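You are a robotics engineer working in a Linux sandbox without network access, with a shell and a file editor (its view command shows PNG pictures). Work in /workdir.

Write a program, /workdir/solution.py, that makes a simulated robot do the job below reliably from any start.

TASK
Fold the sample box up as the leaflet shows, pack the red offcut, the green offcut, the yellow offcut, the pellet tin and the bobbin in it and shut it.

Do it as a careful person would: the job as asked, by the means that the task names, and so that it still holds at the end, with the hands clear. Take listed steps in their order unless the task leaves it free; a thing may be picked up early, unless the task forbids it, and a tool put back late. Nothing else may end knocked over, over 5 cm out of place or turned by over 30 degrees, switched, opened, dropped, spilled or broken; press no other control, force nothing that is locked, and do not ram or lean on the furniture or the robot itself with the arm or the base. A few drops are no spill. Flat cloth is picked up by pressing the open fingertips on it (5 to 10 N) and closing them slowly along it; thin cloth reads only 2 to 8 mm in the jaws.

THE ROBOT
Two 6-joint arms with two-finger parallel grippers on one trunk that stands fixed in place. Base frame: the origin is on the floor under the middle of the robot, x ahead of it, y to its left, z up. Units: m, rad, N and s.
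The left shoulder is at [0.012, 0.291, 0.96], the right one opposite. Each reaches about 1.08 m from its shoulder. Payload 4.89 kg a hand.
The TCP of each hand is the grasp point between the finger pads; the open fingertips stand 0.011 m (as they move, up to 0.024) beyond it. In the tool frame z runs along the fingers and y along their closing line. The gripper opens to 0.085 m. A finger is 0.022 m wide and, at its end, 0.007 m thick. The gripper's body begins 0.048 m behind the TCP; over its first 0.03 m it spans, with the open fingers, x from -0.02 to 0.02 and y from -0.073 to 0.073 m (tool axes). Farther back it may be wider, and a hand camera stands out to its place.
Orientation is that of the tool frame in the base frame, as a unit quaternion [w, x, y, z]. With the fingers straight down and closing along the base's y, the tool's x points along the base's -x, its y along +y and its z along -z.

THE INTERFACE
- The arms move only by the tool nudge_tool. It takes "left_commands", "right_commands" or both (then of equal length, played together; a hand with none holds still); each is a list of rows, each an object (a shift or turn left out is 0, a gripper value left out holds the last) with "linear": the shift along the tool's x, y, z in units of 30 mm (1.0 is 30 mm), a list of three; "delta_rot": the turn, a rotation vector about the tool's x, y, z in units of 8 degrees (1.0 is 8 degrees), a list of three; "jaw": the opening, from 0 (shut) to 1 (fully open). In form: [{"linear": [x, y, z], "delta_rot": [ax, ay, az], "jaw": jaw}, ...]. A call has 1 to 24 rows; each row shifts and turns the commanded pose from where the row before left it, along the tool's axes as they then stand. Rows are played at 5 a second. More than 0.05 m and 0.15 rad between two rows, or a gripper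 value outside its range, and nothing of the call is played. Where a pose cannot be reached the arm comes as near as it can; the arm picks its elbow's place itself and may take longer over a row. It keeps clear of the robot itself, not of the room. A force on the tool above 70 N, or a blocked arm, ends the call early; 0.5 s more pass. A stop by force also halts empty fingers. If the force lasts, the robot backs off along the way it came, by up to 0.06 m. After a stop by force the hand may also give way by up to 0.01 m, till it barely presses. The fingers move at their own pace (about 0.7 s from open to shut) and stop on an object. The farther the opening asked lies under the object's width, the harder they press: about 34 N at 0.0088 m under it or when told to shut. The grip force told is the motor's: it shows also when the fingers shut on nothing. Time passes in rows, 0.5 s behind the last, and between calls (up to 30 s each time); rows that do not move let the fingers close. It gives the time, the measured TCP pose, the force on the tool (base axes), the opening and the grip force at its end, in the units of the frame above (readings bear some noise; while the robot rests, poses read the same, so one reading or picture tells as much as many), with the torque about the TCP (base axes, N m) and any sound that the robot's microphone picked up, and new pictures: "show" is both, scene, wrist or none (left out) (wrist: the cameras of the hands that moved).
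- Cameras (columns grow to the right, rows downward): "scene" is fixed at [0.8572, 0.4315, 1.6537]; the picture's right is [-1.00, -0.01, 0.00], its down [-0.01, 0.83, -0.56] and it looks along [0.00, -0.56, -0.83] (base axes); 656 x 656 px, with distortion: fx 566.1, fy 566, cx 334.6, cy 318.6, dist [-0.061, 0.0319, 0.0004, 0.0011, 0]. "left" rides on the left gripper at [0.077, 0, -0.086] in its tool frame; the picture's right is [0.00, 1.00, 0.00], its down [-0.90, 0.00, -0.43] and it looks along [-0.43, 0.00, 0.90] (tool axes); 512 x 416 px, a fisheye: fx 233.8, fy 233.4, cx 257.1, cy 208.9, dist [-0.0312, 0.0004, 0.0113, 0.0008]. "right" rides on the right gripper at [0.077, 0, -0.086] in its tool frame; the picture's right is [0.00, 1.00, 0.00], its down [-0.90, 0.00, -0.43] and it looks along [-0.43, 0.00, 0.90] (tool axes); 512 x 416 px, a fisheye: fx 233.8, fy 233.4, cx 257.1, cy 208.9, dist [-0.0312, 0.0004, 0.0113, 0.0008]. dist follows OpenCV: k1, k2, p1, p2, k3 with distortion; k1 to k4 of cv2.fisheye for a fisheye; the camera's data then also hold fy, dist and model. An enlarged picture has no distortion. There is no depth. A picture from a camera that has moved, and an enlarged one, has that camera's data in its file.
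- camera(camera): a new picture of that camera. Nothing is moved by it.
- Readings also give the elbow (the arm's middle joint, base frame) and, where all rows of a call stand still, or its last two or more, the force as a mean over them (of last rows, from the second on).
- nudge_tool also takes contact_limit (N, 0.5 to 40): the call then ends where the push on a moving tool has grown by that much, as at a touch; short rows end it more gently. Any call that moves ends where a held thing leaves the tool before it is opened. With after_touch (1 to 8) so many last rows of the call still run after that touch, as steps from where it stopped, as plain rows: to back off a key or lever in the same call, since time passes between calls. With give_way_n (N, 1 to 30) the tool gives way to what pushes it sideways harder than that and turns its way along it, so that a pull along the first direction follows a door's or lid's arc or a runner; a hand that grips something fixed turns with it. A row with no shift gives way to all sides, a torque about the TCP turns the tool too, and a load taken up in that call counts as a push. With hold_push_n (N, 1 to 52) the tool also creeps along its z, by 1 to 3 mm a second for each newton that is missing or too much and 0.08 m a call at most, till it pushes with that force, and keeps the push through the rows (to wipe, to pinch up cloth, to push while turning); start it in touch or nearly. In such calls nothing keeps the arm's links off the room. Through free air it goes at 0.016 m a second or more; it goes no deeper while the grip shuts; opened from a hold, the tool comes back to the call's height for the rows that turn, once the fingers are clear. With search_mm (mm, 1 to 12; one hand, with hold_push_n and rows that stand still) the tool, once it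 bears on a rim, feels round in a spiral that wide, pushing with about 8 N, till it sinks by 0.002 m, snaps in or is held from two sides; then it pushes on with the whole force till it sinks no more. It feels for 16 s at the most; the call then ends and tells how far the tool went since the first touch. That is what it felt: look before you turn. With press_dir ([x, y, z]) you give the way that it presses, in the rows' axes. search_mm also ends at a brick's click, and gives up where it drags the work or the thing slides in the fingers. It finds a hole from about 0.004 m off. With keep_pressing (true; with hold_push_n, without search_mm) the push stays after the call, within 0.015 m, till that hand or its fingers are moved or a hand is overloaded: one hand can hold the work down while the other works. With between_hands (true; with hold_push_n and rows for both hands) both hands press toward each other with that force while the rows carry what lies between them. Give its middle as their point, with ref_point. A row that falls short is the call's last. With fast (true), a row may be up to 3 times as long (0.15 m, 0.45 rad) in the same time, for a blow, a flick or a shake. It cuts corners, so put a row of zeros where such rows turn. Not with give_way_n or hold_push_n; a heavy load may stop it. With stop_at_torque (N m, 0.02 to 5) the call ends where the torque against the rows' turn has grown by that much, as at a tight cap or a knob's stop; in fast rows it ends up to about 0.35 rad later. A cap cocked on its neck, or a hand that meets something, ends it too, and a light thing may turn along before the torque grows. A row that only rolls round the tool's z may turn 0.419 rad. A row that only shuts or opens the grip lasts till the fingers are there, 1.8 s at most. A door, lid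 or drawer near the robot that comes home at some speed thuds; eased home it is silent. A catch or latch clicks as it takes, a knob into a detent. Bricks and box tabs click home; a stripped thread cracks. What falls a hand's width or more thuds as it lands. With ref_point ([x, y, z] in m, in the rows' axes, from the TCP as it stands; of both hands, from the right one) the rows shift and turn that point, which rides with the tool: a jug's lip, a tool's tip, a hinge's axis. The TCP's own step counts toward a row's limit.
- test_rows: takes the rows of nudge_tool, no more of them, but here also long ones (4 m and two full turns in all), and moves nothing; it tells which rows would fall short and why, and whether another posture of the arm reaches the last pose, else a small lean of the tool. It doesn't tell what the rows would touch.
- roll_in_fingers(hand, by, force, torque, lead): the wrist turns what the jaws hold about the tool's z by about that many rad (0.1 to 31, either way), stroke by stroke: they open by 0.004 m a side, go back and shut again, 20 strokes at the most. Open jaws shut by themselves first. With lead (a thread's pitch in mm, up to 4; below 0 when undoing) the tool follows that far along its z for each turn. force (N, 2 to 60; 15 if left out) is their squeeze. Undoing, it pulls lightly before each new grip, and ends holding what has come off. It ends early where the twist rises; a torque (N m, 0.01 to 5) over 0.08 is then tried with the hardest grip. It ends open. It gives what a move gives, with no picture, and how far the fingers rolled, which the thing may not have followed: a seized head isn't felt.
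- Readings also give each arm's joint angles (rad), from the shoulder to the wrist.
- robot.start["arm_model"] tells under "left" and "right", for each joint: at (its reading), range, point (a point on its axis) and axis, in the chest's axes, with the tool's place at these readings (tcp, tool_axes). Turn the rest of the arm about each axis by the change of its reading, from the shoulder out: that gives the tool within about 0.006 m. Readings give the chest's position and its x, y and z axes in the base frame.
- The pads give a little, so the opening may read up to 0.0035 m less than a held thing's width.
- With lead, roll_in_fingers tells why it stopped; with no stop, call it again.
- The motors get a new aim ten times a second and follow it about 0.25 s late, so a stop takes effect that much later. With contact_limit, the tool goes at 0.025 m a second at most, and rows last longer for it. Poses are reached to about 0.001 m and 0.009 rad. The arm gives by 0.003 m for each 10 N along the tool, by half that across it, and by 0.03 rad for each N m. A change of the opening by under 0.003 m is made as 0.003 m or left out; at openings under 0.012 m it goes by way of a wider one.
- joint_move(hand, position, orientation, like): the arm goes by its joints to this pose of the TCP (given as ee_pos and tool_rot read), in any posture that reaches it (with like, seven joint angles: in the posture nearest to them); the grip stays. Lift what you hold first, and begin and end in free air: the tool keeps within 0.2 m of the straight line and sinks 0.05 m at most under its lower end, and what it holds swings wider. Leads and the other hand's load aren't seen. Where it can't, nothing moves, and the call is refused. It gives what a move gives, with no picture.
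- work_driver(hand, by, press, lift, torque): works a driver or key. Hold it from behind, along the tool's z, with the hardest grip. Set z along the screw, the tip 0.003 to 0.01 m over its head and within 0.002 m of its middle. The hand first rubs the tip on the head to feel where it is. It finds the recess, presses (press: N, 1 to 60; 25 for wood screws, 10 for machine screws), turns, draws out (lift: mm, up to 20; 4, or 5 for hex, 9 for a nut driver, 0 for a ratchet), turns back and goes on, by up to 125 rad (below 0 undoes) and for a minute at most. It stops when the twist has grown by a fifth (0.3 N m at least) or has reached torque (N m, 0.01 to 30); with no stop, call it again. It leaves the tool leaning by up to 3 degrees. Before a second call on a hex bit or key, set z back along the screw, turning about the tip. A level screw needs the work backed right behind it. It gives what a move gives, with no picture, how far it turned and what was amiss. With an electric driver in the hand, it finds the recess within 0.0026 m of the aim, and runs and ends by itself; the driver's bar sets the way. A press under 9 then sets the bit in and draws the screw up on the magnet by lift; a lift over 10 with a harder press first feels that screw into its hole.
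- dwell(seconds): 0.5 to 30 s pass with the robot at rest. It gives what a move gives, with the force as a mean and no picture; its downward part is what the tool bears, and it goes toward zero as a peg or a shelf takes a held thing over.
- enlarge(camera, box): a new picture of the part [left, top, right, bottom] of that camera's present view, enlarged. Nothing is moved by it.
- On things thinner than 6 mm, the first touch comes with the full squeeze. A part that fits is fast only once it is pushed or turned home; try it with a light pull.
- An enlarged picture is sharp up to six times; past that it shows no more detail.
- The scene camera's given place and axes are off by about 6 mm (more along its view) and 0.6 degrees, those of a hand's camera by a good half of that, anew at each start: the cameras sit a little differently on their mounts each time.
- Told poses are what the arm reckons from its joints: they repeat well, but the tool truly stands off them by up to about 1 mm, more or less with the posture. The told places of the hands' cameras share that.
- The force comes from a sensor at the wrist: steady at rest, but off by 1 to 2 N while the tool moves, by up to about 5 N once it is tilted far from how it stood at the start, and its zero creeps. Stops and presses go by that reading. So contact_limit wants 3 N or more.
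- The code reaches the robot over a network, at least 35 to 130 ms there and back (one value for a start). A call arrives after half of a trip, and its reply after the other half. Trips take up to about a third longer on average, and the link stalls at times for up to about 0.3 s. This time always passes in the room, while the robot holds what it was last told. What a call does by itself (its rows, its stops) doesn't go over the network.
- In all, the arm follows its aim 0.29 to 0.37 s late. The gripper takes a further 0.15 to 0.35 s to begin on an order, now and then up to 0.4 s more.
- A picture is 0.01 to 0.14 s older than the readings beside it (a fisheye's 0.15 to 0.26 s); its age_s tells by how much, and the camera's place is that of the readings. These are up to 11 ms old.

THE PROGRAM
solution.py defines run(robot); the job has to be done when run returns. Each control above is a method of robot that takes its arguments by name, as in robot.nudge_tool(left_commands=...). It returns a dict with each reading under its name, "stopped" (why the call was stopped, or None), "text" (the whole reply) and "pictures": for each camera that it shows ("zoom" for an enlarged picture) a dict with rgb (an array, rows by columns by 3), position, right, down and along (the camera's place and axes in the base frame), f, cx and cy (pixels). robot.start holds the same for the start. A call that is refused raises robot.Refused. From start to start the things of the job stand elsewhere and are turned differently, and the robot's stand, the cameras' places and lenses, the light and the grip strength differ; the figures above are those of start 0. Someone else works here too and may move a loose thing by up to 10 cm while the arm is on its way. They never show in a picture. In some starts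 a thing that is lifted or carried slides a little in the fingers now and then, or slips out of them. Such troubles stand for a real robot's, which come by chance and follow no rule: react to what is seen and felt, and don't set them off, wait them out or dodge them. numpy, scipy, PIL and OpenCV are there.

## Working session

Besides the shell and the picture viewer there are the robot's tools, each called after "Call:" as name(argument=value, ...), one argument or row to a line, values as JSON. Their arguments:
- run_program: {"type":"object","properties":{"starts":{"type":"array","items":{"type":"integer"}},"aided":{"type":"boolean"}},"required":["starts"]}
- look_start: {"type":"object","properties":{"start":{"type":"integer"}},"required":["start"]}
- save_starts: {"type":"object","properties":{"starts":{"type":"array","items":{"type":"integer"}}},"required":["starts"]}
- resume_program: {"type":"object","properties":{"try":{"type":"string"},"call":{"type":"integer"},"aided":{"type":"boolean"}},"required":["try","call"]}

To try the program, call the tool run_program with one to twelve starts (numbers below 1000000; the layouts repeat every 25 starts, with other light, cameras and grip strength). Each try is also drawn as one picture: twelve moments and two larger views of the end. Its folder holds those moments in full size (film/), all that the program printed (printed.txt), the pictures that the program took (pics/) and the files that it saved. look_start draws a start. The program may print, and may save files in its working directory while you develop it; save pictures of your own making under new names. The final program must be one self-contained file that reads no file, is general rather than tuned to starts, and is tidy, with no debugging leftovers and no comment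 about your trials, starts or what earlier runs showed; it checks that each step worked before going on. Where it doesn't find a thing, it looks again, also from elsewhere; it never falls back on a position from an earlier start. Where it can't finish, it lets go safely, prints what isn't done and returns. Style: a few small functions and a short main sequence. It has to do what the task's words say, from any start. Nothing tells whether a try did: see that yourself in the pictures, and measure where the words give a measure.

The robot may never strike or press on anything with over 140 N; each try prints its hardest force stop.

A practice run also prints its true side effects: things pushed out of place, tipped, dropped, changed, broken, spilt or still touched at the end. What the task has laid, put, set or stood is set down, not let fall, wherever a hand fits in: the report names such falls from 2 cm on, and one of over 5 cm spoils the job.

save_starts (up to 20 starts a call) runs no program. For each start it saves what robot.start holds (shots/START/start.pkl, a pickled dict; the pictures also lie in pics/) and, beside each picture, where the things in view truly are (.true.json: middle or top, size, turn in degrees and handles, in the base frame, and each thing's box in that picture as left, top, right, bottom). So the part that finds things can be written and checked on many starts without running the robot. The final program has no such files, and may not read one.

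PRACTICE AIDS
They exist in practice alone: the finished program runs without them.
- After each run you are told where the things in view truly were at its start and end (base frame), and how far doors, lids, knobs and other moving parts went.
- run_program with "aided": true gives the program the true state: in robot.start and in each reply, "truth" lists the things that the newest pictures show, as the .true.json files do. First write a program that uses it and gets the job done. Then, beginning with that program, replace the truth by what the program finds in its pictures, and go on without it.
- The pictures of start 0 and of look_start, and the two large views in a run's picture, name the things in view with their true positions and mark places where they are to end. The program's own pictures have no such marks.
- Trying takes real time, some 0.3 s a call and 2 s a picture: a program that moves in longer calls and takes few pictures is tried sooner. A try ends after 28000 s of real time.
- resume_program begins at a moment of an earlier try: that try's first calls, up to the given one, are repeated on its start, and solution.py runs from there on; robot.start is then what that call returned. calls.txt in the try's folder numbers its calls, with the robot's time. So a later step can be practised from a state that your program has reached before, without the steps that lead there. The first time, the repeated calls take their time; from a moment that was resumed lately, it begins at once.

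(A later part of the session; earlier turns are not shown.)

```bash
cd /workdir; ls; wc -l src/*.py dev/*.py; cat src/a_geometry.py
```

```text
dev
pics
runs
shots
solution.py
src
start0
   166 src/a_geometry.py
   254 src/b_vision.py
   154 src/c_hand.py
   242 src/d_job.py
   245 src/e_fold.py
   164 src/f_pack.py
    32 src/g_shut.py
    12 src/h_main.py
    16 dev/build.py
    10 dev/e1.py
     5 dev/e10.py
    17 dev/e11.py
    15 dev/e12.py
    10 dev/e13.py
    18 dev/e14.py
    12 dev/e15.py
    34 dev/e16.py
    15 dev/e17.py
    10 dev/e18.py
    21 dev/e2.py
    15 dev/e3.py
    14 dev/e4.py
    14 dev/e5.py
    21 dev/e6.py
    16 dev/e7.py
    12 dev/e8.py
    21 dev/e9.py
   112 dev/harness.py
    20 dev/ik.py
   187 dev/lib0.py
    19 dev/sheet.py
     9 dev/trace.py
    29 dev/vt.py
     8 dev/x1.py
  1949 total
"""Fold the sample box, pack the five things in it and shut it.

Lengths are in mm and angles in degrees. The box frame lies in the middle of the box's floor, on the
table: X points away from the robot, Y toward the lid, Z up.
"""
import re
from itertools import product

import cv2
import numpy as np
from scipy.optimize import least_squares
from scipy.spatial.transform import Rotation

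X, Y, Z = np.eye(3)
OPEN = 85.0          # widest opening of the jaws
CARD = 3.0           # thickness of the card
REACH = 895.0        # radius round an arm's first axis within which it works with upright fingers
NEAR, FAR = -1, 1    # signs of X
FRONT, BACK = -1, 1  # signs of Y


class Trouble(Exception):
    """A move did not go as planned; the step may be tried again."""


class Unfinished(Exception):
    """A step cannot be done."""


# ---------------------------------------------------------------- geometry

def vec(*values):
    return np.array(values, float)


def unit(v):
    return v / np.linalg.norm(v)


def cos_sin(angle):
    return vec(np.cos(np.radians(angle)), np.sin(np.radians(angle)))


def turn(axis, angle):
    return cv2.Rodrigues(unit(axis) * np.radians(angle))[0]


def turn_between(a, b):
    """Rotation vector (rad, in the axes of a) that takes orientation a to b."""
    return Rotation.from_matrix(a.T @ b).as_rotvec()


def upright(camera_side):
    """Tool orientation with the fingers straight down and the camera on the given side."""
    return np.column_stack([camera_side, np.cross(-Z, camera_side), -Z])


def tip_length(width):
    """How far the fingertips stand beyond the TCP at this opening."""
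    return np.sqrt(57.1 ** 2 - (width / 2 - 5.9) ** 2) - 32.8


def along_outline(corners, spacing):
    """Evenly spaced points on a counter-clockwise polygon, and the outward normal at each."""
    points, normals = [], []
    for a, b in zip(corners, np.roll(corners, -1, axis=0)):
        count = int(np.ceil(np.linalg.norm(b - a) / spacing))
        points += [a + (b - a) * i / count for i in range(count)]
        normals += [np.cross(unit(b - a), Z)] * count
    return np.array(points), np.array(normals)


# ---------------------------------------------------------------- the box

class Panel:
    """One panel of the flat blank: it hangs on its parent by a crease and lies along 'out' from it."""

    def __init__(self, parent, crease, out, corners):
        self.parent, self.out = parent, out
        self.hinge, self.axis = out * crease + Z * CARD / 2, np.cross(out, Z)
        corners = np.array([(x, y, CARD / 2) for x, y in corners])
        if np.cross(corners, np.roll(corners, -1, axis=0)).sum(0)[2] < 0:
            corners = corners[::-1]
        self.rim, self.normals = along_outline(corners, 7)
        self.middles = (self.rim + np.roll(self.rim, -1, axis=0)) / 2


def mirrored(half):
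    return half + [(-x, y) for x, y in reversed(half)]


def side(sx):
    return f"{'near' if sx == NEAR else 'far'} side"


def ear(sx, sy):
    return f"{'near' if sx == NEAR else 'far'} {'front' if sy == FRONT else 'back'} ear"


def wing(sx):
    return f"{'near' if sx == NEAR else 'far'} wing"


def blank_panels():
    panels = {
        'floor': Panel(None, 0, Y, mirrored([(91.5, -81.5), (91.5, 81.5)])),
        'front wall': Panel('floor', 81.5, -Y, mirrored([(93, -81.5), (93, -130.4)])),
        'wall top': Panel('front wall', 130.4, -Y, mirrored([(93, -130.4), (93, -137.5)])),
        'inner wall': Panel('wall top', 137.5, -Y, mirrored(
            [(89, -137.5), (86, -185), (67, -185), (67, -188), (34, -188), (34, -185)])),
        'back wall': Panel('floor', 81.5, Y, mirrored([(92.5, 81.5), (92.5, 130.5)])),
        'lid': Panel('back wall', 130.5, Y, mirrored([(88.5, 130.5), (88.5, 283.5)])),
        'flap': Panel('lid', 283.5, Y, mirrored([(84, 283.5), (82.5, 286), (71.5, 324)]))}
    wing_corners = [(86.8, 136.5), (89, 136.5), (102, 143), (113, 155), (121.5, 169), (128.3, 183), (128.3, 261.5),
                    (89.5, 279), (86.8, 279)]
    for sx in (NEAR, FAR):
        def placed(corners, sy=1):
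            return [(sx * x, sy * y) for x, y in corners]
        panels[side(sx)] = Panel('floor', 91.3, sx * X, placed([(91.3, -79.5), (140.8, -79.5), (140.8, 79.5), (91.3, 79.5)]))
        for sy, corner, end in ((FRONT, 118.5, 139), (BACK, 115, 134.5)):
            corners = [(94.5, 78), (139, 78), (139, corner), (128.5, end), (94.5, end)]
            panels[ear(sx, sy)] = Panel(side(sx), 78, sy * Y, placed(corners, sy))
        panels[wing(sx)] = Panel('lid', 86.8, sx * X, placed(wing_corners))
    return panels


PANELS = blank_panels()


class Box:
    """Where the box lies (x, y, yaw, on a table of some height) and how far each crease is folded."""

    def __init__(self, pose, table, angles=None):
        self.pose, self.table = vec(*pose), table
        self.angles = dict(angles or dict.fromkeys(PANELS, 0.0))
        self.axes, self.origin = turn(Z, self.pose[2]), vec(*self.pose[:2], table)

    def changed(self, pose=None, angles=()):
        return Box(self.pose if pose is None else pose, self.table, {**self.angles, **dict(angles)})

    def to_base(self, points):
        return np.asarray(points, float) @ self.axes.T + self.origin

    def to_local(self, points):
        return (points - self.origin) @ self.axes

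    def frames(self):
        """For each panel, the rotation and shift that take it from the flat blank to the base frame."""
        frames = {None: (self.axes, self.origin)}
        for name, panel in PANELS.items():
            axes, shift = frames[panel.parent]
            fold = turn(panel.axis, self.angles[name])
            frames[name] = axes @ fold, shift + axes @ (panel.hinge - fold @ panel.hinge)
        return frames

    def rim(self):
        """Points along the edges of all panels, in the base frame."""
        frames = self.frames()
        return np.vstack([panel.rim @ frames[name][0].T + frames[name][1] for name, panel in PANELS.items()])

    def aim(self, tip, axes, width=0.0, across=0.0):
        """Waypoint that puts the point 'across' from the middle of the fingertips at 'tip' (box frame)."""
        axes = self.axes @ axes
        return self.to_base(tip) - axes @ vec(0, across, tip_length(width)), axes, width
```

```bash
cd /workdir; cat src/c_hand.py src/d_job.py
```

```text
# ---------------------------------------------------------------- moving

class Arm:
    """Kinematics of one arm, to tell beforehand whether a pose can be reached."""

    def __init__(self, start, name):
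        model, joints = start['arm_model'][name], [0, 1, 3, 4, 5, 6]
        chest, chest_axes = np.array(start['chest position']), np.array(start['chest axes'])
        self.limits = np.array(model['range'])[joints] - np.array(model['at'])[joints, None] + (0.12, -0.12)
        self.points = 1000 * (np.array(model['point'])[joints] @ chest_axes + chest)
        self.axes = np.array(model['axis'])[joints] @ chest_axes
        self.tcp = read_pose(start, name)

    def reaches(self, position, axes):
        angles = np.zeros(6)
        for _ in range(40):
            fold, shift, points, spins = np.eye(3), np.zeros(3), [], []
            for angle, point, axis in zip(angles, self.points, self.axes):
                points.append(fold @ point + shift)
                spins.append(fold @ axis)
                joint = cv2.Rodrigues(axis * angle)[0]
                fold, shift = fold @ joint, shift + fold @ (point - joint @ point)
            tcp = fold @ self.tcp[0] + shift
            miss = np.r_[position - tcp, 300 * cv2.Rodrigues(axes @ (fold @ self.tcp[1]).T)[0].ravel()]
            if np.linalg.norm(miss) < 0.5:
                return True
            jacobian = np.vstack([np.cross(spins, tcp - np.array(points)).T, 300 * np.array(spins).T])
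            change = jacobian.T @ np.linalg.solve(jacobian @ jacobian.T + 200 * np.eye(6), miss)
            angles = np.clip(angles + change * min(1, 0.4 / abs(change).max()), *self.limits.T)
        return False

    def radius(self, points):
        return np.linalg.norm((points - self.points[0])[..., :2], axis=-1)


def read_pose(reply, name):
    w, x, y, z = reply[f'{name}_tool_rot']
    return 1000 * np.array(reply[f'{name}_ee_pos']), Rotation.from_quat([x, y, z, w]).as_matrix()


def wrist_yaw(axes):
    """How far the hand is turned from having its camera toward the robot."""
    return np.degrees(np.arctan2(-axes[1, 0], -axes[0, 0]))


class Hand:
    """One hand. A waypoint is (TCP position, tool axes, opening); 'end' is the end of the box that it works at."""

    def __init__(self, robot, name, end):
        self.robot, self.name, self.end = robot, name, end
        self.reply, self.arm = robot.start, Arm(robot.start, name)
        self.aim = (*self.pose(), OPEN)
        self.mount, self.tint, self.last_view = np.zeros(6), None, None
        self.pinning, self.load, self.clicks = None, None, 0

    def pose(self):
        return read_pose(self.reply, self.name)

    def opening(self):
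        return 1000 * self.reply[f'{self.name}_grip_width']

    def force(self):
        return np.array(self.reply[f'{self.name}_ft_force'])

    def tip(self):
        position, axes = self.pose()
        return position + axes[:, 2] * tip_length(self.opening())

    def stands_at(self, goal, within):
        position, axes = self.pose()
        return max(np.linalg.norm(goal[0] - position), 100 * np.linalg.norm(turn_between(axes, goal[1]))) < within

    def sync(self):
        """Reckon the next move from where the hand truly is."""
        self.aim = (*self.pose(), self.aim[2])

    def rows(self, way, step):
        """The way cut into rows, each with the waypoint that it leads to and that waypoint's place in the way."""
        position, axes, _ = self.aim
        for index, (goal, goal_axes, width) in enumerate(way):
            swing = turn_between(axes, goal_axes)
            count = max(1, int(np.ceil(max(np.linalg.norm(goal - position) / step, np.linalg.norm(swing) / 0.14) - 1e-6)))
            shift = (goal - position) / count
            for _ in range(count):
                row = {'linear': (shift @ axes / 30).tolist(), 'delta_rot': (np.degrees(swing) / count / 8).tolist(),
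                       'jaw': float(np.clip(width / OPEN, 0, 1))}
                position, axes = position + shift, axes @ cv2.Rodrigues(swing / count)[0]
                yield row, (position, axes, width), index

    def move(self, *way, step=40, **options):
        """Follow the waypoints at 'step' mm a row. Returns whether a contact_limit ended the move."""
        plan, self.last_view, self.pinning = list(self.rows(way, step)), None, None
        for first in range(0, len(plan), 24):
            part = plan[first:first + 24]
            self.reply = self.robot.nudge_tool(**{f'{self.name}_commands': [p[0] for p in part]}, **options)
            self.clicks += sum(line.count('click') for line in self.reply['text'].splitlines() if 'heard' in line)
            self.aim, stopped = part[-1][1], self.reply['stopped']
            if stopped:
                row = re.search(r'row (\d+)', stopped)
                _, self.aim, index = part[min(int(row[1]), len(part)) - 1 if row else -1]
                self.sync()
                if 'contact_limit' in options and 'changed by' in stopped:
                    return True
                if 'left the tool' in stopped and self.load is None:
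                    return self.move(*way[index:], step=step, **options)
                raise Trouble(f'{self.name} hand {stopped}')
            if 'short by' in self.reply['text'] and not self.stands_at(self.aim, 4):
                self.sync()
                raise Trouble(f'the {self.name} hand cannot reach its goal')
        return False

    def descend(self, goal, limit=8):
        """Go gently to a waypoint where nothing should be in the way."""
        if self.move(goal, step=5, contact_limit=limit):
            raise Trouble(f'the {self.name} hand met something on its way down')

    def grip(self, width):
        self.move(*[(*self.aim[:2], width)] * 2)

    def press(self, force):
        """Press straight down, and go on pressing until this hand is moved again."""
        self.move(*[self.aim] * 3, hold_push_n=force, keep_pressing=True, press_dir=(-Z @ self.aim[1]).tolist())
        self.sync()

    def rise(self, by):
        self.move((self.aim[0] + by * Z, *self.aim[1:]), step=25)
        self.sync()

    def travel(self, goal, height):
        """Go through free air, across at this height or above, and come to rest at the goal."""
        position, axes, width = self.aim
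        if self.stands_at(goal, 2):
            return self.grip(goal[2]) if goal[2] != width else None
        start, end = (vec(*p[:2], max(p[2], height)) for p in (position, goal[0]))
        way = [(start, axes, width)] if start[2] > position[2] else []
        yaws = wrist_yaw(axes), wrist_yaw(goal[1])
        if abs(yaws[0] - yaws[1]) > 120:
            way.append(((start + end) / 2, turn(Z, np.mean(yaws)) @ upright(-X), goal[2]))
        if end[2] > goal[0][2]:
            way.append((end, *goal[1:]))
        for part in (way, []):
            self.move(*part, goal, goal)
            self.sync()
            if self.stands_at(goal, 2.5):
                return
        if not self.stands_at(goal, 6):
            raise Trouble(f'the {self.name} hand does not get to its goal')

    def view(self, table):
        if self.last_view is None:
            self.last_view = View(self.robot.camera(camera=self.name)['pictures'][self.name], self.mount, self.tint, table)
        return self.last_view


# ---------------------------------------------------------------- the workplace

PLAN = Grid((0, 70), (500, 560), 4)


def distance_outside_blank():
    """For each place round the flat blank (box frame), its distance from the room that folding needs."""
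    inside = np.zeros((len(PLAN.x), len(PLAN.y)), np.uint8)
    wrist_room = along_outline(vec((-100, 280, 0), (-65, 280, 0), (-65, 375, 0), (-100, 375, 0)), 50)[0]
    for outline in [panel.rim for panel in PANELS.values()] + [wrist_room]:
        cv2.fillPoly(inside, [np.round(PLAN.index(outline)[:, ::-1]).astype(np.int32)], 1)
    return cv2.distanceTransform(1 - inside, cv2.DIST_L2, 5) * PLAN.cell


OUTSIDE = distance_outside_blank()


def gap_to(box, points):
    return PLAN.lookup(OUTSIDE, box.to_local(points))


class Job:
    """The two hands, and what is known of the box, the things and the table."""

    def __init__(self, robot):
        self.left, self.right = Hand(robot, 'left', BACK), Hand(robot, 'right', FRONT)
        self.hands = self.left, self.right
        self.box, self.things = Box((780, 0, 0), 740), things_to_pack()
        self.firm = {'floor'}   # creases that can no longer move
        self.edge = None        # x of the table's near edge
        self.free = None        # for each cell of BENCH, the distance to anything that is not bare table
        self.leaflet = None     # and the distance to the leaflet

    def other(self, hand):
        return self.right if hand is self.left else self.left

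    def go(self, hand, goal):
        """Travel to a waypoint, high enough to clear the things and the parts of the box along the way."""
        rim, a, b = self.box.rim(), hand.aim[0][:2], goal[0][:2]
        along = np.clip((rim[:, :2] - a) @ (b - a) / max((b - a) @ (b - a), 1), 0, 1)
        close = np.linalg.norm(rim[:, :2] - a - np.outer(along, b - a), axis=1) < 105
        hand.travel(goal, max([self.box.table + 30, *rim[close, 2]]) + (42 if hand.load is None else 54))

    def release(self, hand):
        if hand.pinning is not None:
            hand.rise(90)

    def stand_aside(self, hand):
        self.release(hand)
        if self.box.to_local(hand.aim[0])[1] * hand.end < 290:
            self.go(hand, self.box.aim((-60, 310 * hand.end, 200), upright(hand.end * Y), OPEN))

    def recognise(self, view, creases=(), yaws=range(-40, 41, 4)):
        """Update the box from a picture; 'creases' may have been folded since. Returns whether it was seen well."""
        for lost in (False, True):
            box = search_box(view, self.box, self.box.pose[2] + np.array(yaws)) if lost else self.box
            for name in creases:
                box = scan_angle(view, box, name)
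            slack = {name: 5 for name, angle in box.angles.items() if (angle or name in creases) and name not in self.firm}
            box, count, share = fit_box([view], box, slack)
            if count >= 35 and share > 0.55 and view.misfit(box) < 0.03:
                self.box = box.changed(angles={name: 0.0 for name in creases if box.angles[name] < 5})
                return True
        return False

    def look(self, hand, *creases, y=None):
        """Measure the box with this hand's camera, from elsewhere if it does not show well."""
        y = 70 * hand.end if y is None else y
        for x, z in ((-10, 160), (-60, 230), (-120, 320)):
            self.go(hand, self.box.aim((x, y, z), upright(hand.end * Y), OPEN))
            if self.recognise(hand.view(self.box.table), creases):
                return
        raise Trouble('the box is not seen well')

    def survey_views(self):
        """Pictures of the whole bench, from one pair of viewpoints after another."""
        for x, y, lean in ((680, 270, 10), (740, 380, 20), (620, 170, 0)):
            for hand in self.hands:
                self.release(hand)
                self.go(hand, (vec(x, y * hand.end, 1090), turn(Y, -lean) @ upright(-X), OPEN))
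            yield [hand.view(self.box.table) for hand in self.hands]

    def survey(self, wanted):
        """Find the wanted things and the bare table."""
        missing, bare = list(wanted), 0
        for views in self.survey_views():
            bare = np.maximum(bare, np.max([view.from_above('table', BENCH, self.box.table) for view in views], axis=0))
            for thing in list(missing):
                score, foot, yaw = max((find_thing(view, thing, BENCH, self.box.table) for view in views), key=lambda f: f[0])
                if score > SEEN:
                    thing.foot, thing.yaw = foot, yaw
                    missing.remove(thing)
            if not missing:
                bare = cv2.medianBlur((bare > 0.5).astype(np.uint8), 3)
                self.edge = BENCH.x[np.argmax(bare.mean(1) > 0.25)]
                self.free = cv2.distanceTransform(bare, cv2.DIST_L2, 5) * BENCH.cell
                covered = (1 - bare) * (BENCH.x[:, None] > self.edge + 100) * (gap_to(self.box, BENCH.points(0)) > 10)
                large = cv2.morphologyEx(covered.astype(np.uint8), cv2.MORPH_OPEN, np.ones((21, 21)))
                self.leaflet = cv2.distanceTransform(1 - large, cv2.DIST_L2, 5) * BENCH.cell
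                return
        raise Unfinished(f'the {missing[0].name} is not found')

    def find_blank(self):
        for views in self.survey_views():
            if any(self.recognise(view, yaws=range(-180, 180, 5)) for view in views):
                for hand, view in zip(self.hands, views):
                    hand.tint = view.tint
                return
        raise Unfinished('the box is not found')

    def feel_table(self):
        """Take the table's height from a touch on the floor of the blank."""
        hand = min(self.hands, key=lambda h: h.arm.radius(self.box.origin))
        self.go(hand, self.box.aim((-40, 20 * hand.end, 120), upright(-X), OPEN))
        self.recognise(hand.view(self.box.table))
        self.go(hand, self.box.aim((-40, 20 * hand.end, 25), upright(-X)))
        if not hand.move(self.box.aim((-40, 20 * hand.end, -25), upright(-X)), step=4, contact_limit=6):
            raise Trouble('the table is not felt')
        self.box = Box(self.box.pose, hand.tip()[2] - CARD, self.box.angles)
        hand.rise(60)

    def calibrate(self):
        """Find how each camera sits on its hand, from pictures of the flat blank taken from three sides."""
        views, centre = [], np.minimum(self.box.to_base((0, 50, 0))[:2], (730, np.inf))
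        for hand in sorted(self.hands, key=lambda h: h.aim[0][2]):
            self.stand_aside(self.other(hand))
            for camera_side, height in ((-hand.end * Y, 130), (-X, 250), (hand.end * Y, 170)):
                self.go(hand, (vec(*centre, self.box.table + height), upright(camera_side), OPEN))
                views.append(hand.view(self.box.table))
        box, count, share = fit_box(views, self.box, {}, [hand.mount for hand in self.hands])
        if count < 300 or share < 0.8 or max(view.misfit(box) for view in views) > 0.02:
            for hand in self.hands:
                hand.mount[:] = 0
            self.find_blank()
            raise Trouble('the pictures of the blank do not agree')
        self.box = box

    def stretch(self, box, hand):
        """How far past easy reach the folding goes if this hand raises the sides."""
        spots = [(hand, 123, 25 * hand.end), (self.right, 89, -42), (self.left, 89, 42), (self.left, 111, 240)]
        return max(h.arm.radius(box.to_base((x, y, 0))) for h, x, y in spots) - REACH

    def side_hand(self):
        return min(self.hands, key=lambda hand: self.stretch(self.box, hand))

    def loose_things(self):
        return [thing for thing in self.things if not thing.packed]

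    def in_the_way(self, goal):
        """The things that the blank would brush on its way to this pose, or that would hinder the folding there."""
        path = [(self.box.changed(self.box.pose + (goal.pose - self.box.pose) * t), gap)
                for t, gap in ((0.25, 3), (0.5, 6), (0.75, 10), (1, 26))]
        return [thing for thing in self.loose_things()
                if any(gap_to(box, thing.spine()).min() < thing.width / 2 + gap for box, gap in path)]

    def awkwardness(self, box):
        """Zero for a pose within easy reach, square to the robot and well on the table."""
        overhang = self.edge - box.to_base([(-92, -82, 0), (-92, 283, 0)])[:, 0].min()
        return (8 * max(min(self.stretch(box, hand) for hand in self.hands), 0) + 3 * max(overhang + 10, 0)
                + 10 * max(abs(box.pose[2]) - 10, 0))

    def work_pose(self):
        poses = [self.box.changed(pose) for pose in product(range(690, 790, 10), range(-130, 131, 10), range(-10, 11, 5))]
        return min(poses + [self.box], key=lambda box: self.awkwardness(box) + 100 * len(self.in_the_way(box))
                   + 0.2 * np.linalg.norm((box.pose - self.box.pose) * (1, 1, 3))
                   + 0.5 * min(self.stretch(box, hand) for hand in self.hands))

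    def slide(self, goal):
        """Press on the floor of the box with the open fingertips and draw it to the goal."""
        hand = min(self.hands, key=lambda h: h.arm.radius(self.box.origin) + h.arm.radius(goal.origin))
        self.stand_aside(self.other(hand))

        def tips(share, z):
            return self.box.changed(self.box.pose + (goal.pose - self.box.pose) * share).aim((-15, 25, z), upright(-X), OPEN)

        for _ in range(5):
            self.look(hand, y=-10 * hand.end)
            if np.linalg.norm((goal.pose - self.box.pose) * (1, 1, 2)) < 9:
                return
            self.go(hand, tips(0, 14))
            if not hand.move(tips(0, -5), step=3, contact_limit=4) or self.box.to_local(hand.tip())[2] > 7:
                raise Trouble('the floor of the box is not felt where it should be')
            z = self.box.to_local(hand.tip())[2] - 5
            hand.move(*[tips(share, z) for share in (0, 0.3, 0.6, 0.9, 1.2, 1.2)], step=10)
            hand.move(tips(1.2, 60))
            self.box = goal
        raise Trouble('the box does not slide')

    def pin(self, hand, y, force, axes=None):
        """Hold the box down with this hand's shut fingers at (0, y), the hand leaning out of the other's way."""
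        if hand.pinning == y and np.linalg.norm(self.box.to_local(hand.tip()) - (0, y, 3)) < 15:
            return
        self.stand_aside(self.other(hand))
        self.release(hand)
        self.look(hand)
        axes = turn(X, -35 * hand.end) @ upright(-X) if axes is None else axes
        self.go(hand, self.box.aim((0, y, 55), axes))
        hand.descend(self.box.aim((0, y, 14), axes))
        hand.press(force)
        hand.pinning = y
        if abs(self.box.to_local(hand.tip())[2] - 7) > 6:
            raise Trouble('the box is not pinned')

    def recover(self):
        """Take both hands off the work: the working one first, then the one that holds the box down."""
        for hand in sorted(self.hands, key=lambda h: h.pinning is not None):
            hand.sync()
            if hand.load is not None:
                put_back(self, hand)
            if hand.aim[2] < 12 and hand.opening() > 2:
                hand.grip(hand.opening() + 14)
            height = self.box.to_local(hand.tip())[2]
            if height < 120:
                hand.rise(130 - height)


def attempt(job, what, action, *arguments, tries=3):
    """Do one step; after trouble, clear the hands and begin it again from what is then seen."""
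    for _ in range(tries):
        try:
            return action(job, *arguments)
        except Trouble as trouble:
            print(f'{what}: {trouble}')
            job.recover()
    raise Unfinished(f'{what} did not succeed')


def get_ready(job):
    job.find_blank()
    job.survey(job.things)
    job.feel_table()
    job.calibrate()


def make_room(job):
    """Bring the blank to where both hands can work on it, and put aside what lies in the way."""
    goal = job.work_pose()
    for thing in job.in_the_way(goal):
        put_aside(job, thing, goal)
    job.slide(goal)
```

```bash
cd /workdir; cat src/e_fold.py
```

```text
# ---------------------------------------------------------------- folding

class Crease:
    """Waypoints for folding a panel with one open finger: d is the distance out from the crease, z the height."""

    def __init__(self, box, name, along, camera_side, width=OPEN):
        self.box, self.out, self.width, self.level = box, PANELS[name].out, width, upright(camera_side)
        self.foot = PANELS[name].hinge * (1, 1, 0) + along * abs(PANELS[name].axis)
        self.outer = np.sign(self.level[:, 1] @ self.out)

    def at(self, d, z, lean=4, width=None, finger=1):
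        """The tip of the outer finger (or, with finger=-1, the inner one) at (d, z); the hand leans outward."""
        width = self.width if width is None else width
        axes = turn(np.cross(Z, self.out), lean) @ self.level
        return self.box.aim(self.foot + d * self.out + z * Z, axes, width, finger * self.outer * width / 2)

    def arc(self, radius, angle, lean=4, centre=0):
        d, z = radius * cos_sin(angle)
        return self.at(centre + d, CARD / 2 + z, lean)


def pry(job, hand, crease, length, centre=0):
    """Press a fingertip against the edge of a flat panel and carry it up, so that it stays ajar."""
    job.go(hand, crease.at(centre + length + 8, 40))
    hand.descend(crease.at(centre + length + 8, 7))
    for _ in range(3):
        unloaded = hand.force()
        hand.move(*[crease.at(centre + length + d, -2.5) for d in (8, 1, -7)],
                  *[crease.arc(length - 7, angle, centre=centre) for angle in range(0, 51, 5)], step=5)
        push = (hand.force() - unloaded) @ job.box.axes @ crease.out
        hand.move(crease.arc(length, 42, centre=centre), crease.arc(length + 6, 30, centre=centre),
                  crease.at(centre + length + 6, 3), step=10)
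        if push > 3:
            return
    raise Trouble('the edge slips off the finger')


def fold(job, hand, name, least, action, y=None):
    """Fold one panel, unless it stands already, and see that it has stayed up by at least so much."""
    job.look(hand, name, y=y)
    if job.box.angles[name] < least:
        job.box = job.box.changed(angles=action())
        job.look(hand, name, y=y)
    if job.box.angles[name] < least:
        raise Trouble(f'the {name} stands at only {job.box.angles[name]:.0f} degrees')


def raise_side(job, hand, sx):
    """Card springs back, so the side is bent in as far as it goes."""
    def action():
        crease = Crease(job.box, side(sx), 25 * hand.end, hand.end * Y)
        pry(job, hand, crease, 49.2)
        hand.move(*[crease.at(*p) for p in ((45, 4), (41, 9), (34, 14), (19, 22), (4, 29), (-10, 33))],
                  crease.arc(37, 115), step=12)
        hand.move(*[crease.arc(37, angle) for angle in range(118, 156, 3)], contact_limit=5)
        hand.move(*[(hand.aim[0] - 3 * Z - 3 * job.box.axes @ crease.out, *hand.aim[1:])] * 20)
        hand.move(crease.at(-5, 33), crease.at(22, 33), crease.at(22, 75), step=12)
        return {side(sx): 79}

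    job.pin(job.other(hand), -38 * hand.end, 40)
    fold(job, hand, side(sx), 66, action)


def turn_ear(job, hand, sx):
    """Sweep an ear round with shut fingers, then pinch it toward its side wall so that it stays square."""
    def finger(x, y, width, z=24):
        return job.box.aim((sx * (x + width / 2), hand.end * y, z), upright(hand.end * Y), width)

    def action():
        job.go(hand, finger(128, 116, 0, 62))
        hand.descend(finger(128, 116, 0, 15))
        hand.move(*[finger(x, y, 0, 15) for x, y in ((103, 116), (83, 118), (67, 112), (57, 99))], step=10)
        hand.move(*[finger(x, 99, width) for x, width in ((57, 14), (56, 28), (54, 42), (52, 56), (52, 56), (52, 56))],
                  *[finger(*p) for p in ((52, 88, 56), (52, 70, 52), (56, 55, 42), (65, 45, 30))], step=8)
        pinch = [(69, 42, 23.5)] if hand.end == FRONT else [(76, 42, 18), (86, 42, 7), (89, 42, 0)]
        hand.move(*[finger(*p) for p in pinch + pinch[-1:] * 10], step=8)
        caught = hand.end == FRONT or hand.opening() > 6
        hand.move(*[finger(58, 42, 50)] * 3, finger(58, 42, 50, 80), step=20)
        return {ear(sx, hand.end): (88 if hand.end == FRONT else 97) * caught}

    job.pin(job.other(hand), -38 * hand.end, 40)
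    fold(job, hand, ear(sx, hand.end), 70, action)


def raise_front_wall(job):
    """Pry up the far end of the front strip, get a finger under it and bend the wall upright."""
    hand = job.right

    def action():
        crease = Crease(job.box, 'front wall', 0, -X)
        pry(job, hand, crease, 55, centre=48.5)
        hand.move(crease.arc(51, 1.5, centre=48.5),
                  *[crease.arc(48 - a / 8, a - 2, 4 + a / 6, centre=48.5) for a in range(8, 65, 8)],
                  crease.at(54, 30, 18), crease.at(58, 18, 32), crease.at(56, 6, 40), step=8)
        hand.move(crease.at(50, 6, 40), *[crease.arc(49, a, 40) for a in range(10, 51, 8)],
                  *[crease.arc(*p, 40) for p in ((47, 60), (43, 70), (38, 80))], *[crease.at(1, 30, 40)] * 14, step=6)
        hand.move(crease.at(30, 30, 30), crease.at(70, 45, 10), crease.at(75, 110, 0), step=15)
        return {'front wall': 44, 'wall top': 20, 'inner wall': 3}

    job.pin(job.left, 50, 40)
    fold(job, hand, 'front wall', 30, action, y=-110)


def square_sides(job):
    """Rock both sides upright by pressing their back ears down to the floor with the left fingertips."""
    def on_ear(sx, angle, lift):
        out, up = vec(40.5, -50) @ cos_sin(angle), vec(50, 40.5) @ cos_sin(angle)
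        return vec(sx * (91.3 + out), 78, CARD / 2 + up + lift)

    def tips(near, far):
        across = unit(far - near)
        return job.box.aim((near + far) / 2, np.column_stack([Y, across, np.cross(Y, across)]),
                           min(OPEN, np.linalg.norm(far - near) - 13))

    def near_only(angle, lift):
        return tips(on_ear(NEAR, angle, lift), on_ear(NEAR, angle, lift) + on_ear(FAR, 73, 9) - on_ear(NEAR, 91, 0))

    hand, near_down = job.left, on_ear(NEAR, 91, -3)
    job.stand_aside(job.right)
    job.release(hand)
    job.look(hand)
    job.go(hand, near_only(73, 25))
    hand.move(near_only(73, 8), *[near_only(angle, -3) for angle in range(73, 92, 3)],
              *[tips(near_down, on_ear(FAR, 73, lift)) for lift in (3, 0)],
              *[tips(near_down, on_ear(FAR, angle, -3)) for angle in range(73, 92, 2)], step=5)
    hand.press(9)
    hand.pinning = 78
    job.box = job.box.changed(angles={side(NEAR): 91, side(FAR): 91})
    job.look(job.right, side(NEAR), side(FAR), y=-130)
    if min(job.box.angles[side(sx)] for sx in (NEAR, FAR)) < 85:
        raise Trouble('the sides do not stand upright')


def pinch_front_wall(job):
    """Squeeze the foot of the inner wall against the front wall, which brings its tabs over their slots."""
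    hand = job.right
    hand.move(*[job.box.aim((0, -78, 4), upright(-X), 0)] * 4)
    width = hand.opening()
    hand.grip(18)
    hand.move(job.box.aim((0, -78, 62), upright(-X), 18), step=12)
    return 7 < width < 13


def roll_front_wall(job):
    """Roll the inner wall over the ears with one finger while the other backs the front wall."""
    hand = job.right
    square_sides(job)
    crease = Crease(job.box, 'front wall', 0, -X)

    def inner(d, z, lean, width=None):
        return crease.at(d, z, lean, width or (2.5 - d) / cos_sin(lean)[0], finger=-1)

    job.go(hand, inner(85, 110, 20, 60))
    hand.move(inner(80, 72, 35, 60))
    hand.move(*[inner(d, z, 35, 60) for d, z in ((57, 66), (38, 73), (20, 77), (0, 76))], inner(-18, 69, 35, 55),
              inner(-30, 61, 33, 48), inner(-36, 52, 30), inner(-36, 43, 26), inner(-33, 35, 22), step=6)
    hand.move(*[inner(*p) for p in ((-35, 29, 17), (-33, 21, 11), (-29, 13, 5), (-27, 7, 0), (-27, 4, -2), (-22, 4, -1.5),
                                    (-18, 4, -1), (-14, 4, -0.5), (-11, 4, 0))], step=5)
    if not pinch_front_wall(job):
        raise Trouble('the inner wall has not rolled in')
    job.box = job.box.changed(angles={'front wall': 90, 'wall top': 75, 'inner wall': 104})


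def latch_front_wall(job):
    """Press the top of the rolled wall until its tabs click into the slots."""
    hand = job.right
    job.stand_aside(job.left)
    for x in (0, -45, 45):
        job.go(hand, job.box.aim((x, -76, 64), upright(-X)))
        hand.move(job.box.aim((x, -76, 28), upright(-X)), step=3, contact_limit=28)
        hand.move(job.box.aim((x, -76, 80), upright(-X)))
        if hand.clicks:
            latched = {'front wall': 89.5, 'wall top': 94.5, 'inner wall': 84.7, side(NEAR): 90.8, side(FAR): 90.8,
                       ear(NEAR, FRONT): 90, ear(FAR, FRONT): 90}
            job.box = job.box.changed(angles=latched)
            job.firm.update(latched)
            return job.look(hand)
    job.look(hand)
    job.go(hand, job.box.aim((0, -74, 64), upright(-X), 34))
    hand.descend(job.box.aim((0, -74, 8), upright(-X), 34))
    pinch_front_wall(job)
    raise Trouble('the tabs have not clicked')


def crease_lid(job, name):
    """Bend a wing flat, so that it stays square, or the flap less far, so that it will press on the front wall."""
    hand, is_flap = job.left, name == 'flap'
    way = [(41, 3), (36, 7), (30, 11), (17, 18), (4, 25)]
    way += [(-6, 27)] if is_flap else [(-10, 28), (-20, 23), (-26, 16), (-29, 8), (-30, 2)]

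    def action():
        place = (0, -X) if is_flap else (243, Y)
        pry(job, hand, Crease(job.box, name, *place), 41.7)
        crease = Crease(job.box, name, *place, width=45)
        job.go(hand, crease.at(52, 45))
        hand.descend(crease.at(50, 6))
        hand.move(crease.at(50, 3), *[crease.at(*p) for p in way + way[-1:] * 14], step=8)
        hand.move(*[crease.at(*p) for p in ([(22, 30), (22, 80)] if is_flap else [(-26, 16), (-12, 28), (10, 32), (10, 80)])],
                  step=12)
        return {name: 58 if is_flap else 98}

    job.pin(job.right, 175, 40)
    fold(job, hand, name, 48 if is_flap else 88, action, y=290)


def raise_back_wall(job):
    """Take the lid by its near wing and swing it up with the back wall; it then stays ajar."""
    hand = job.left

    def on_wing(angle, width=0, back=0):
        swing, axes = turn(X, angle), turn(Y, 6) @ turn(X, -45) @ upright(Y)
        tip = PANELS['back wall'].hinge + swing @ (vec(-83.3, 144, 17) - back * axes[:, 2])
        return (*job.box.aim(tip, swing @ axes)[:2], width)

    job.pin(job.right, -25, 20, turn(X, 25) @ upright(-Y))
    job.look(hand, 'back wall', y=200)
    angle = job.box.angles['back wall']
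    job.go(hand, on_wing(angle, 30, 60))
    hand.descend(on_wing(angle, 30))
    hand.grip(0)
    if not 1.5 < hand.opening() < 6:
        raise Trouble('the wing is not in the fingers')
    hand.move(*[on_wing(a) for a in [*np.arange(angle, 90, 5), *[90] * 10, *range(85, 44, -5)]])
    hand.grip(30)
    hand.move(on_wing(45, 30, 60), step=20)
    job.box = job.box.changed(angles={'back wall': 35})
    job.look(hand, 'back wall', y=130)
    if job.box.angles['back wall'] < 22:
        raise Trouble('the back wall has not stayed up')


def fold_box(job):
    first = job.side_hand()
    for sx in (NEAR, FAR):
        attempt(job, f'raising the {side(sx)}', raise_side, first, sx)
    for hand, sx in product((first, job.other(first)), (FAR, NEAR)):
        attempt(job, f'turning in the {ear(sx, hand.end)}', turn_ear, hand, sx)
    attempt(job, 'raising the front wall', raise_front_wall)
    attempt(job, 'rolling in the front wall', roll_front_wall)
    attempt(job, 'latching the front wall', latch_front_wall)
    for name in (wing(NEAR), wing(FAR), 'flap'):
        attempt(job, f'folding the {name}', crease_lid, name)
    attempt(job, 'raising the back wall', raise_back_wall)
```

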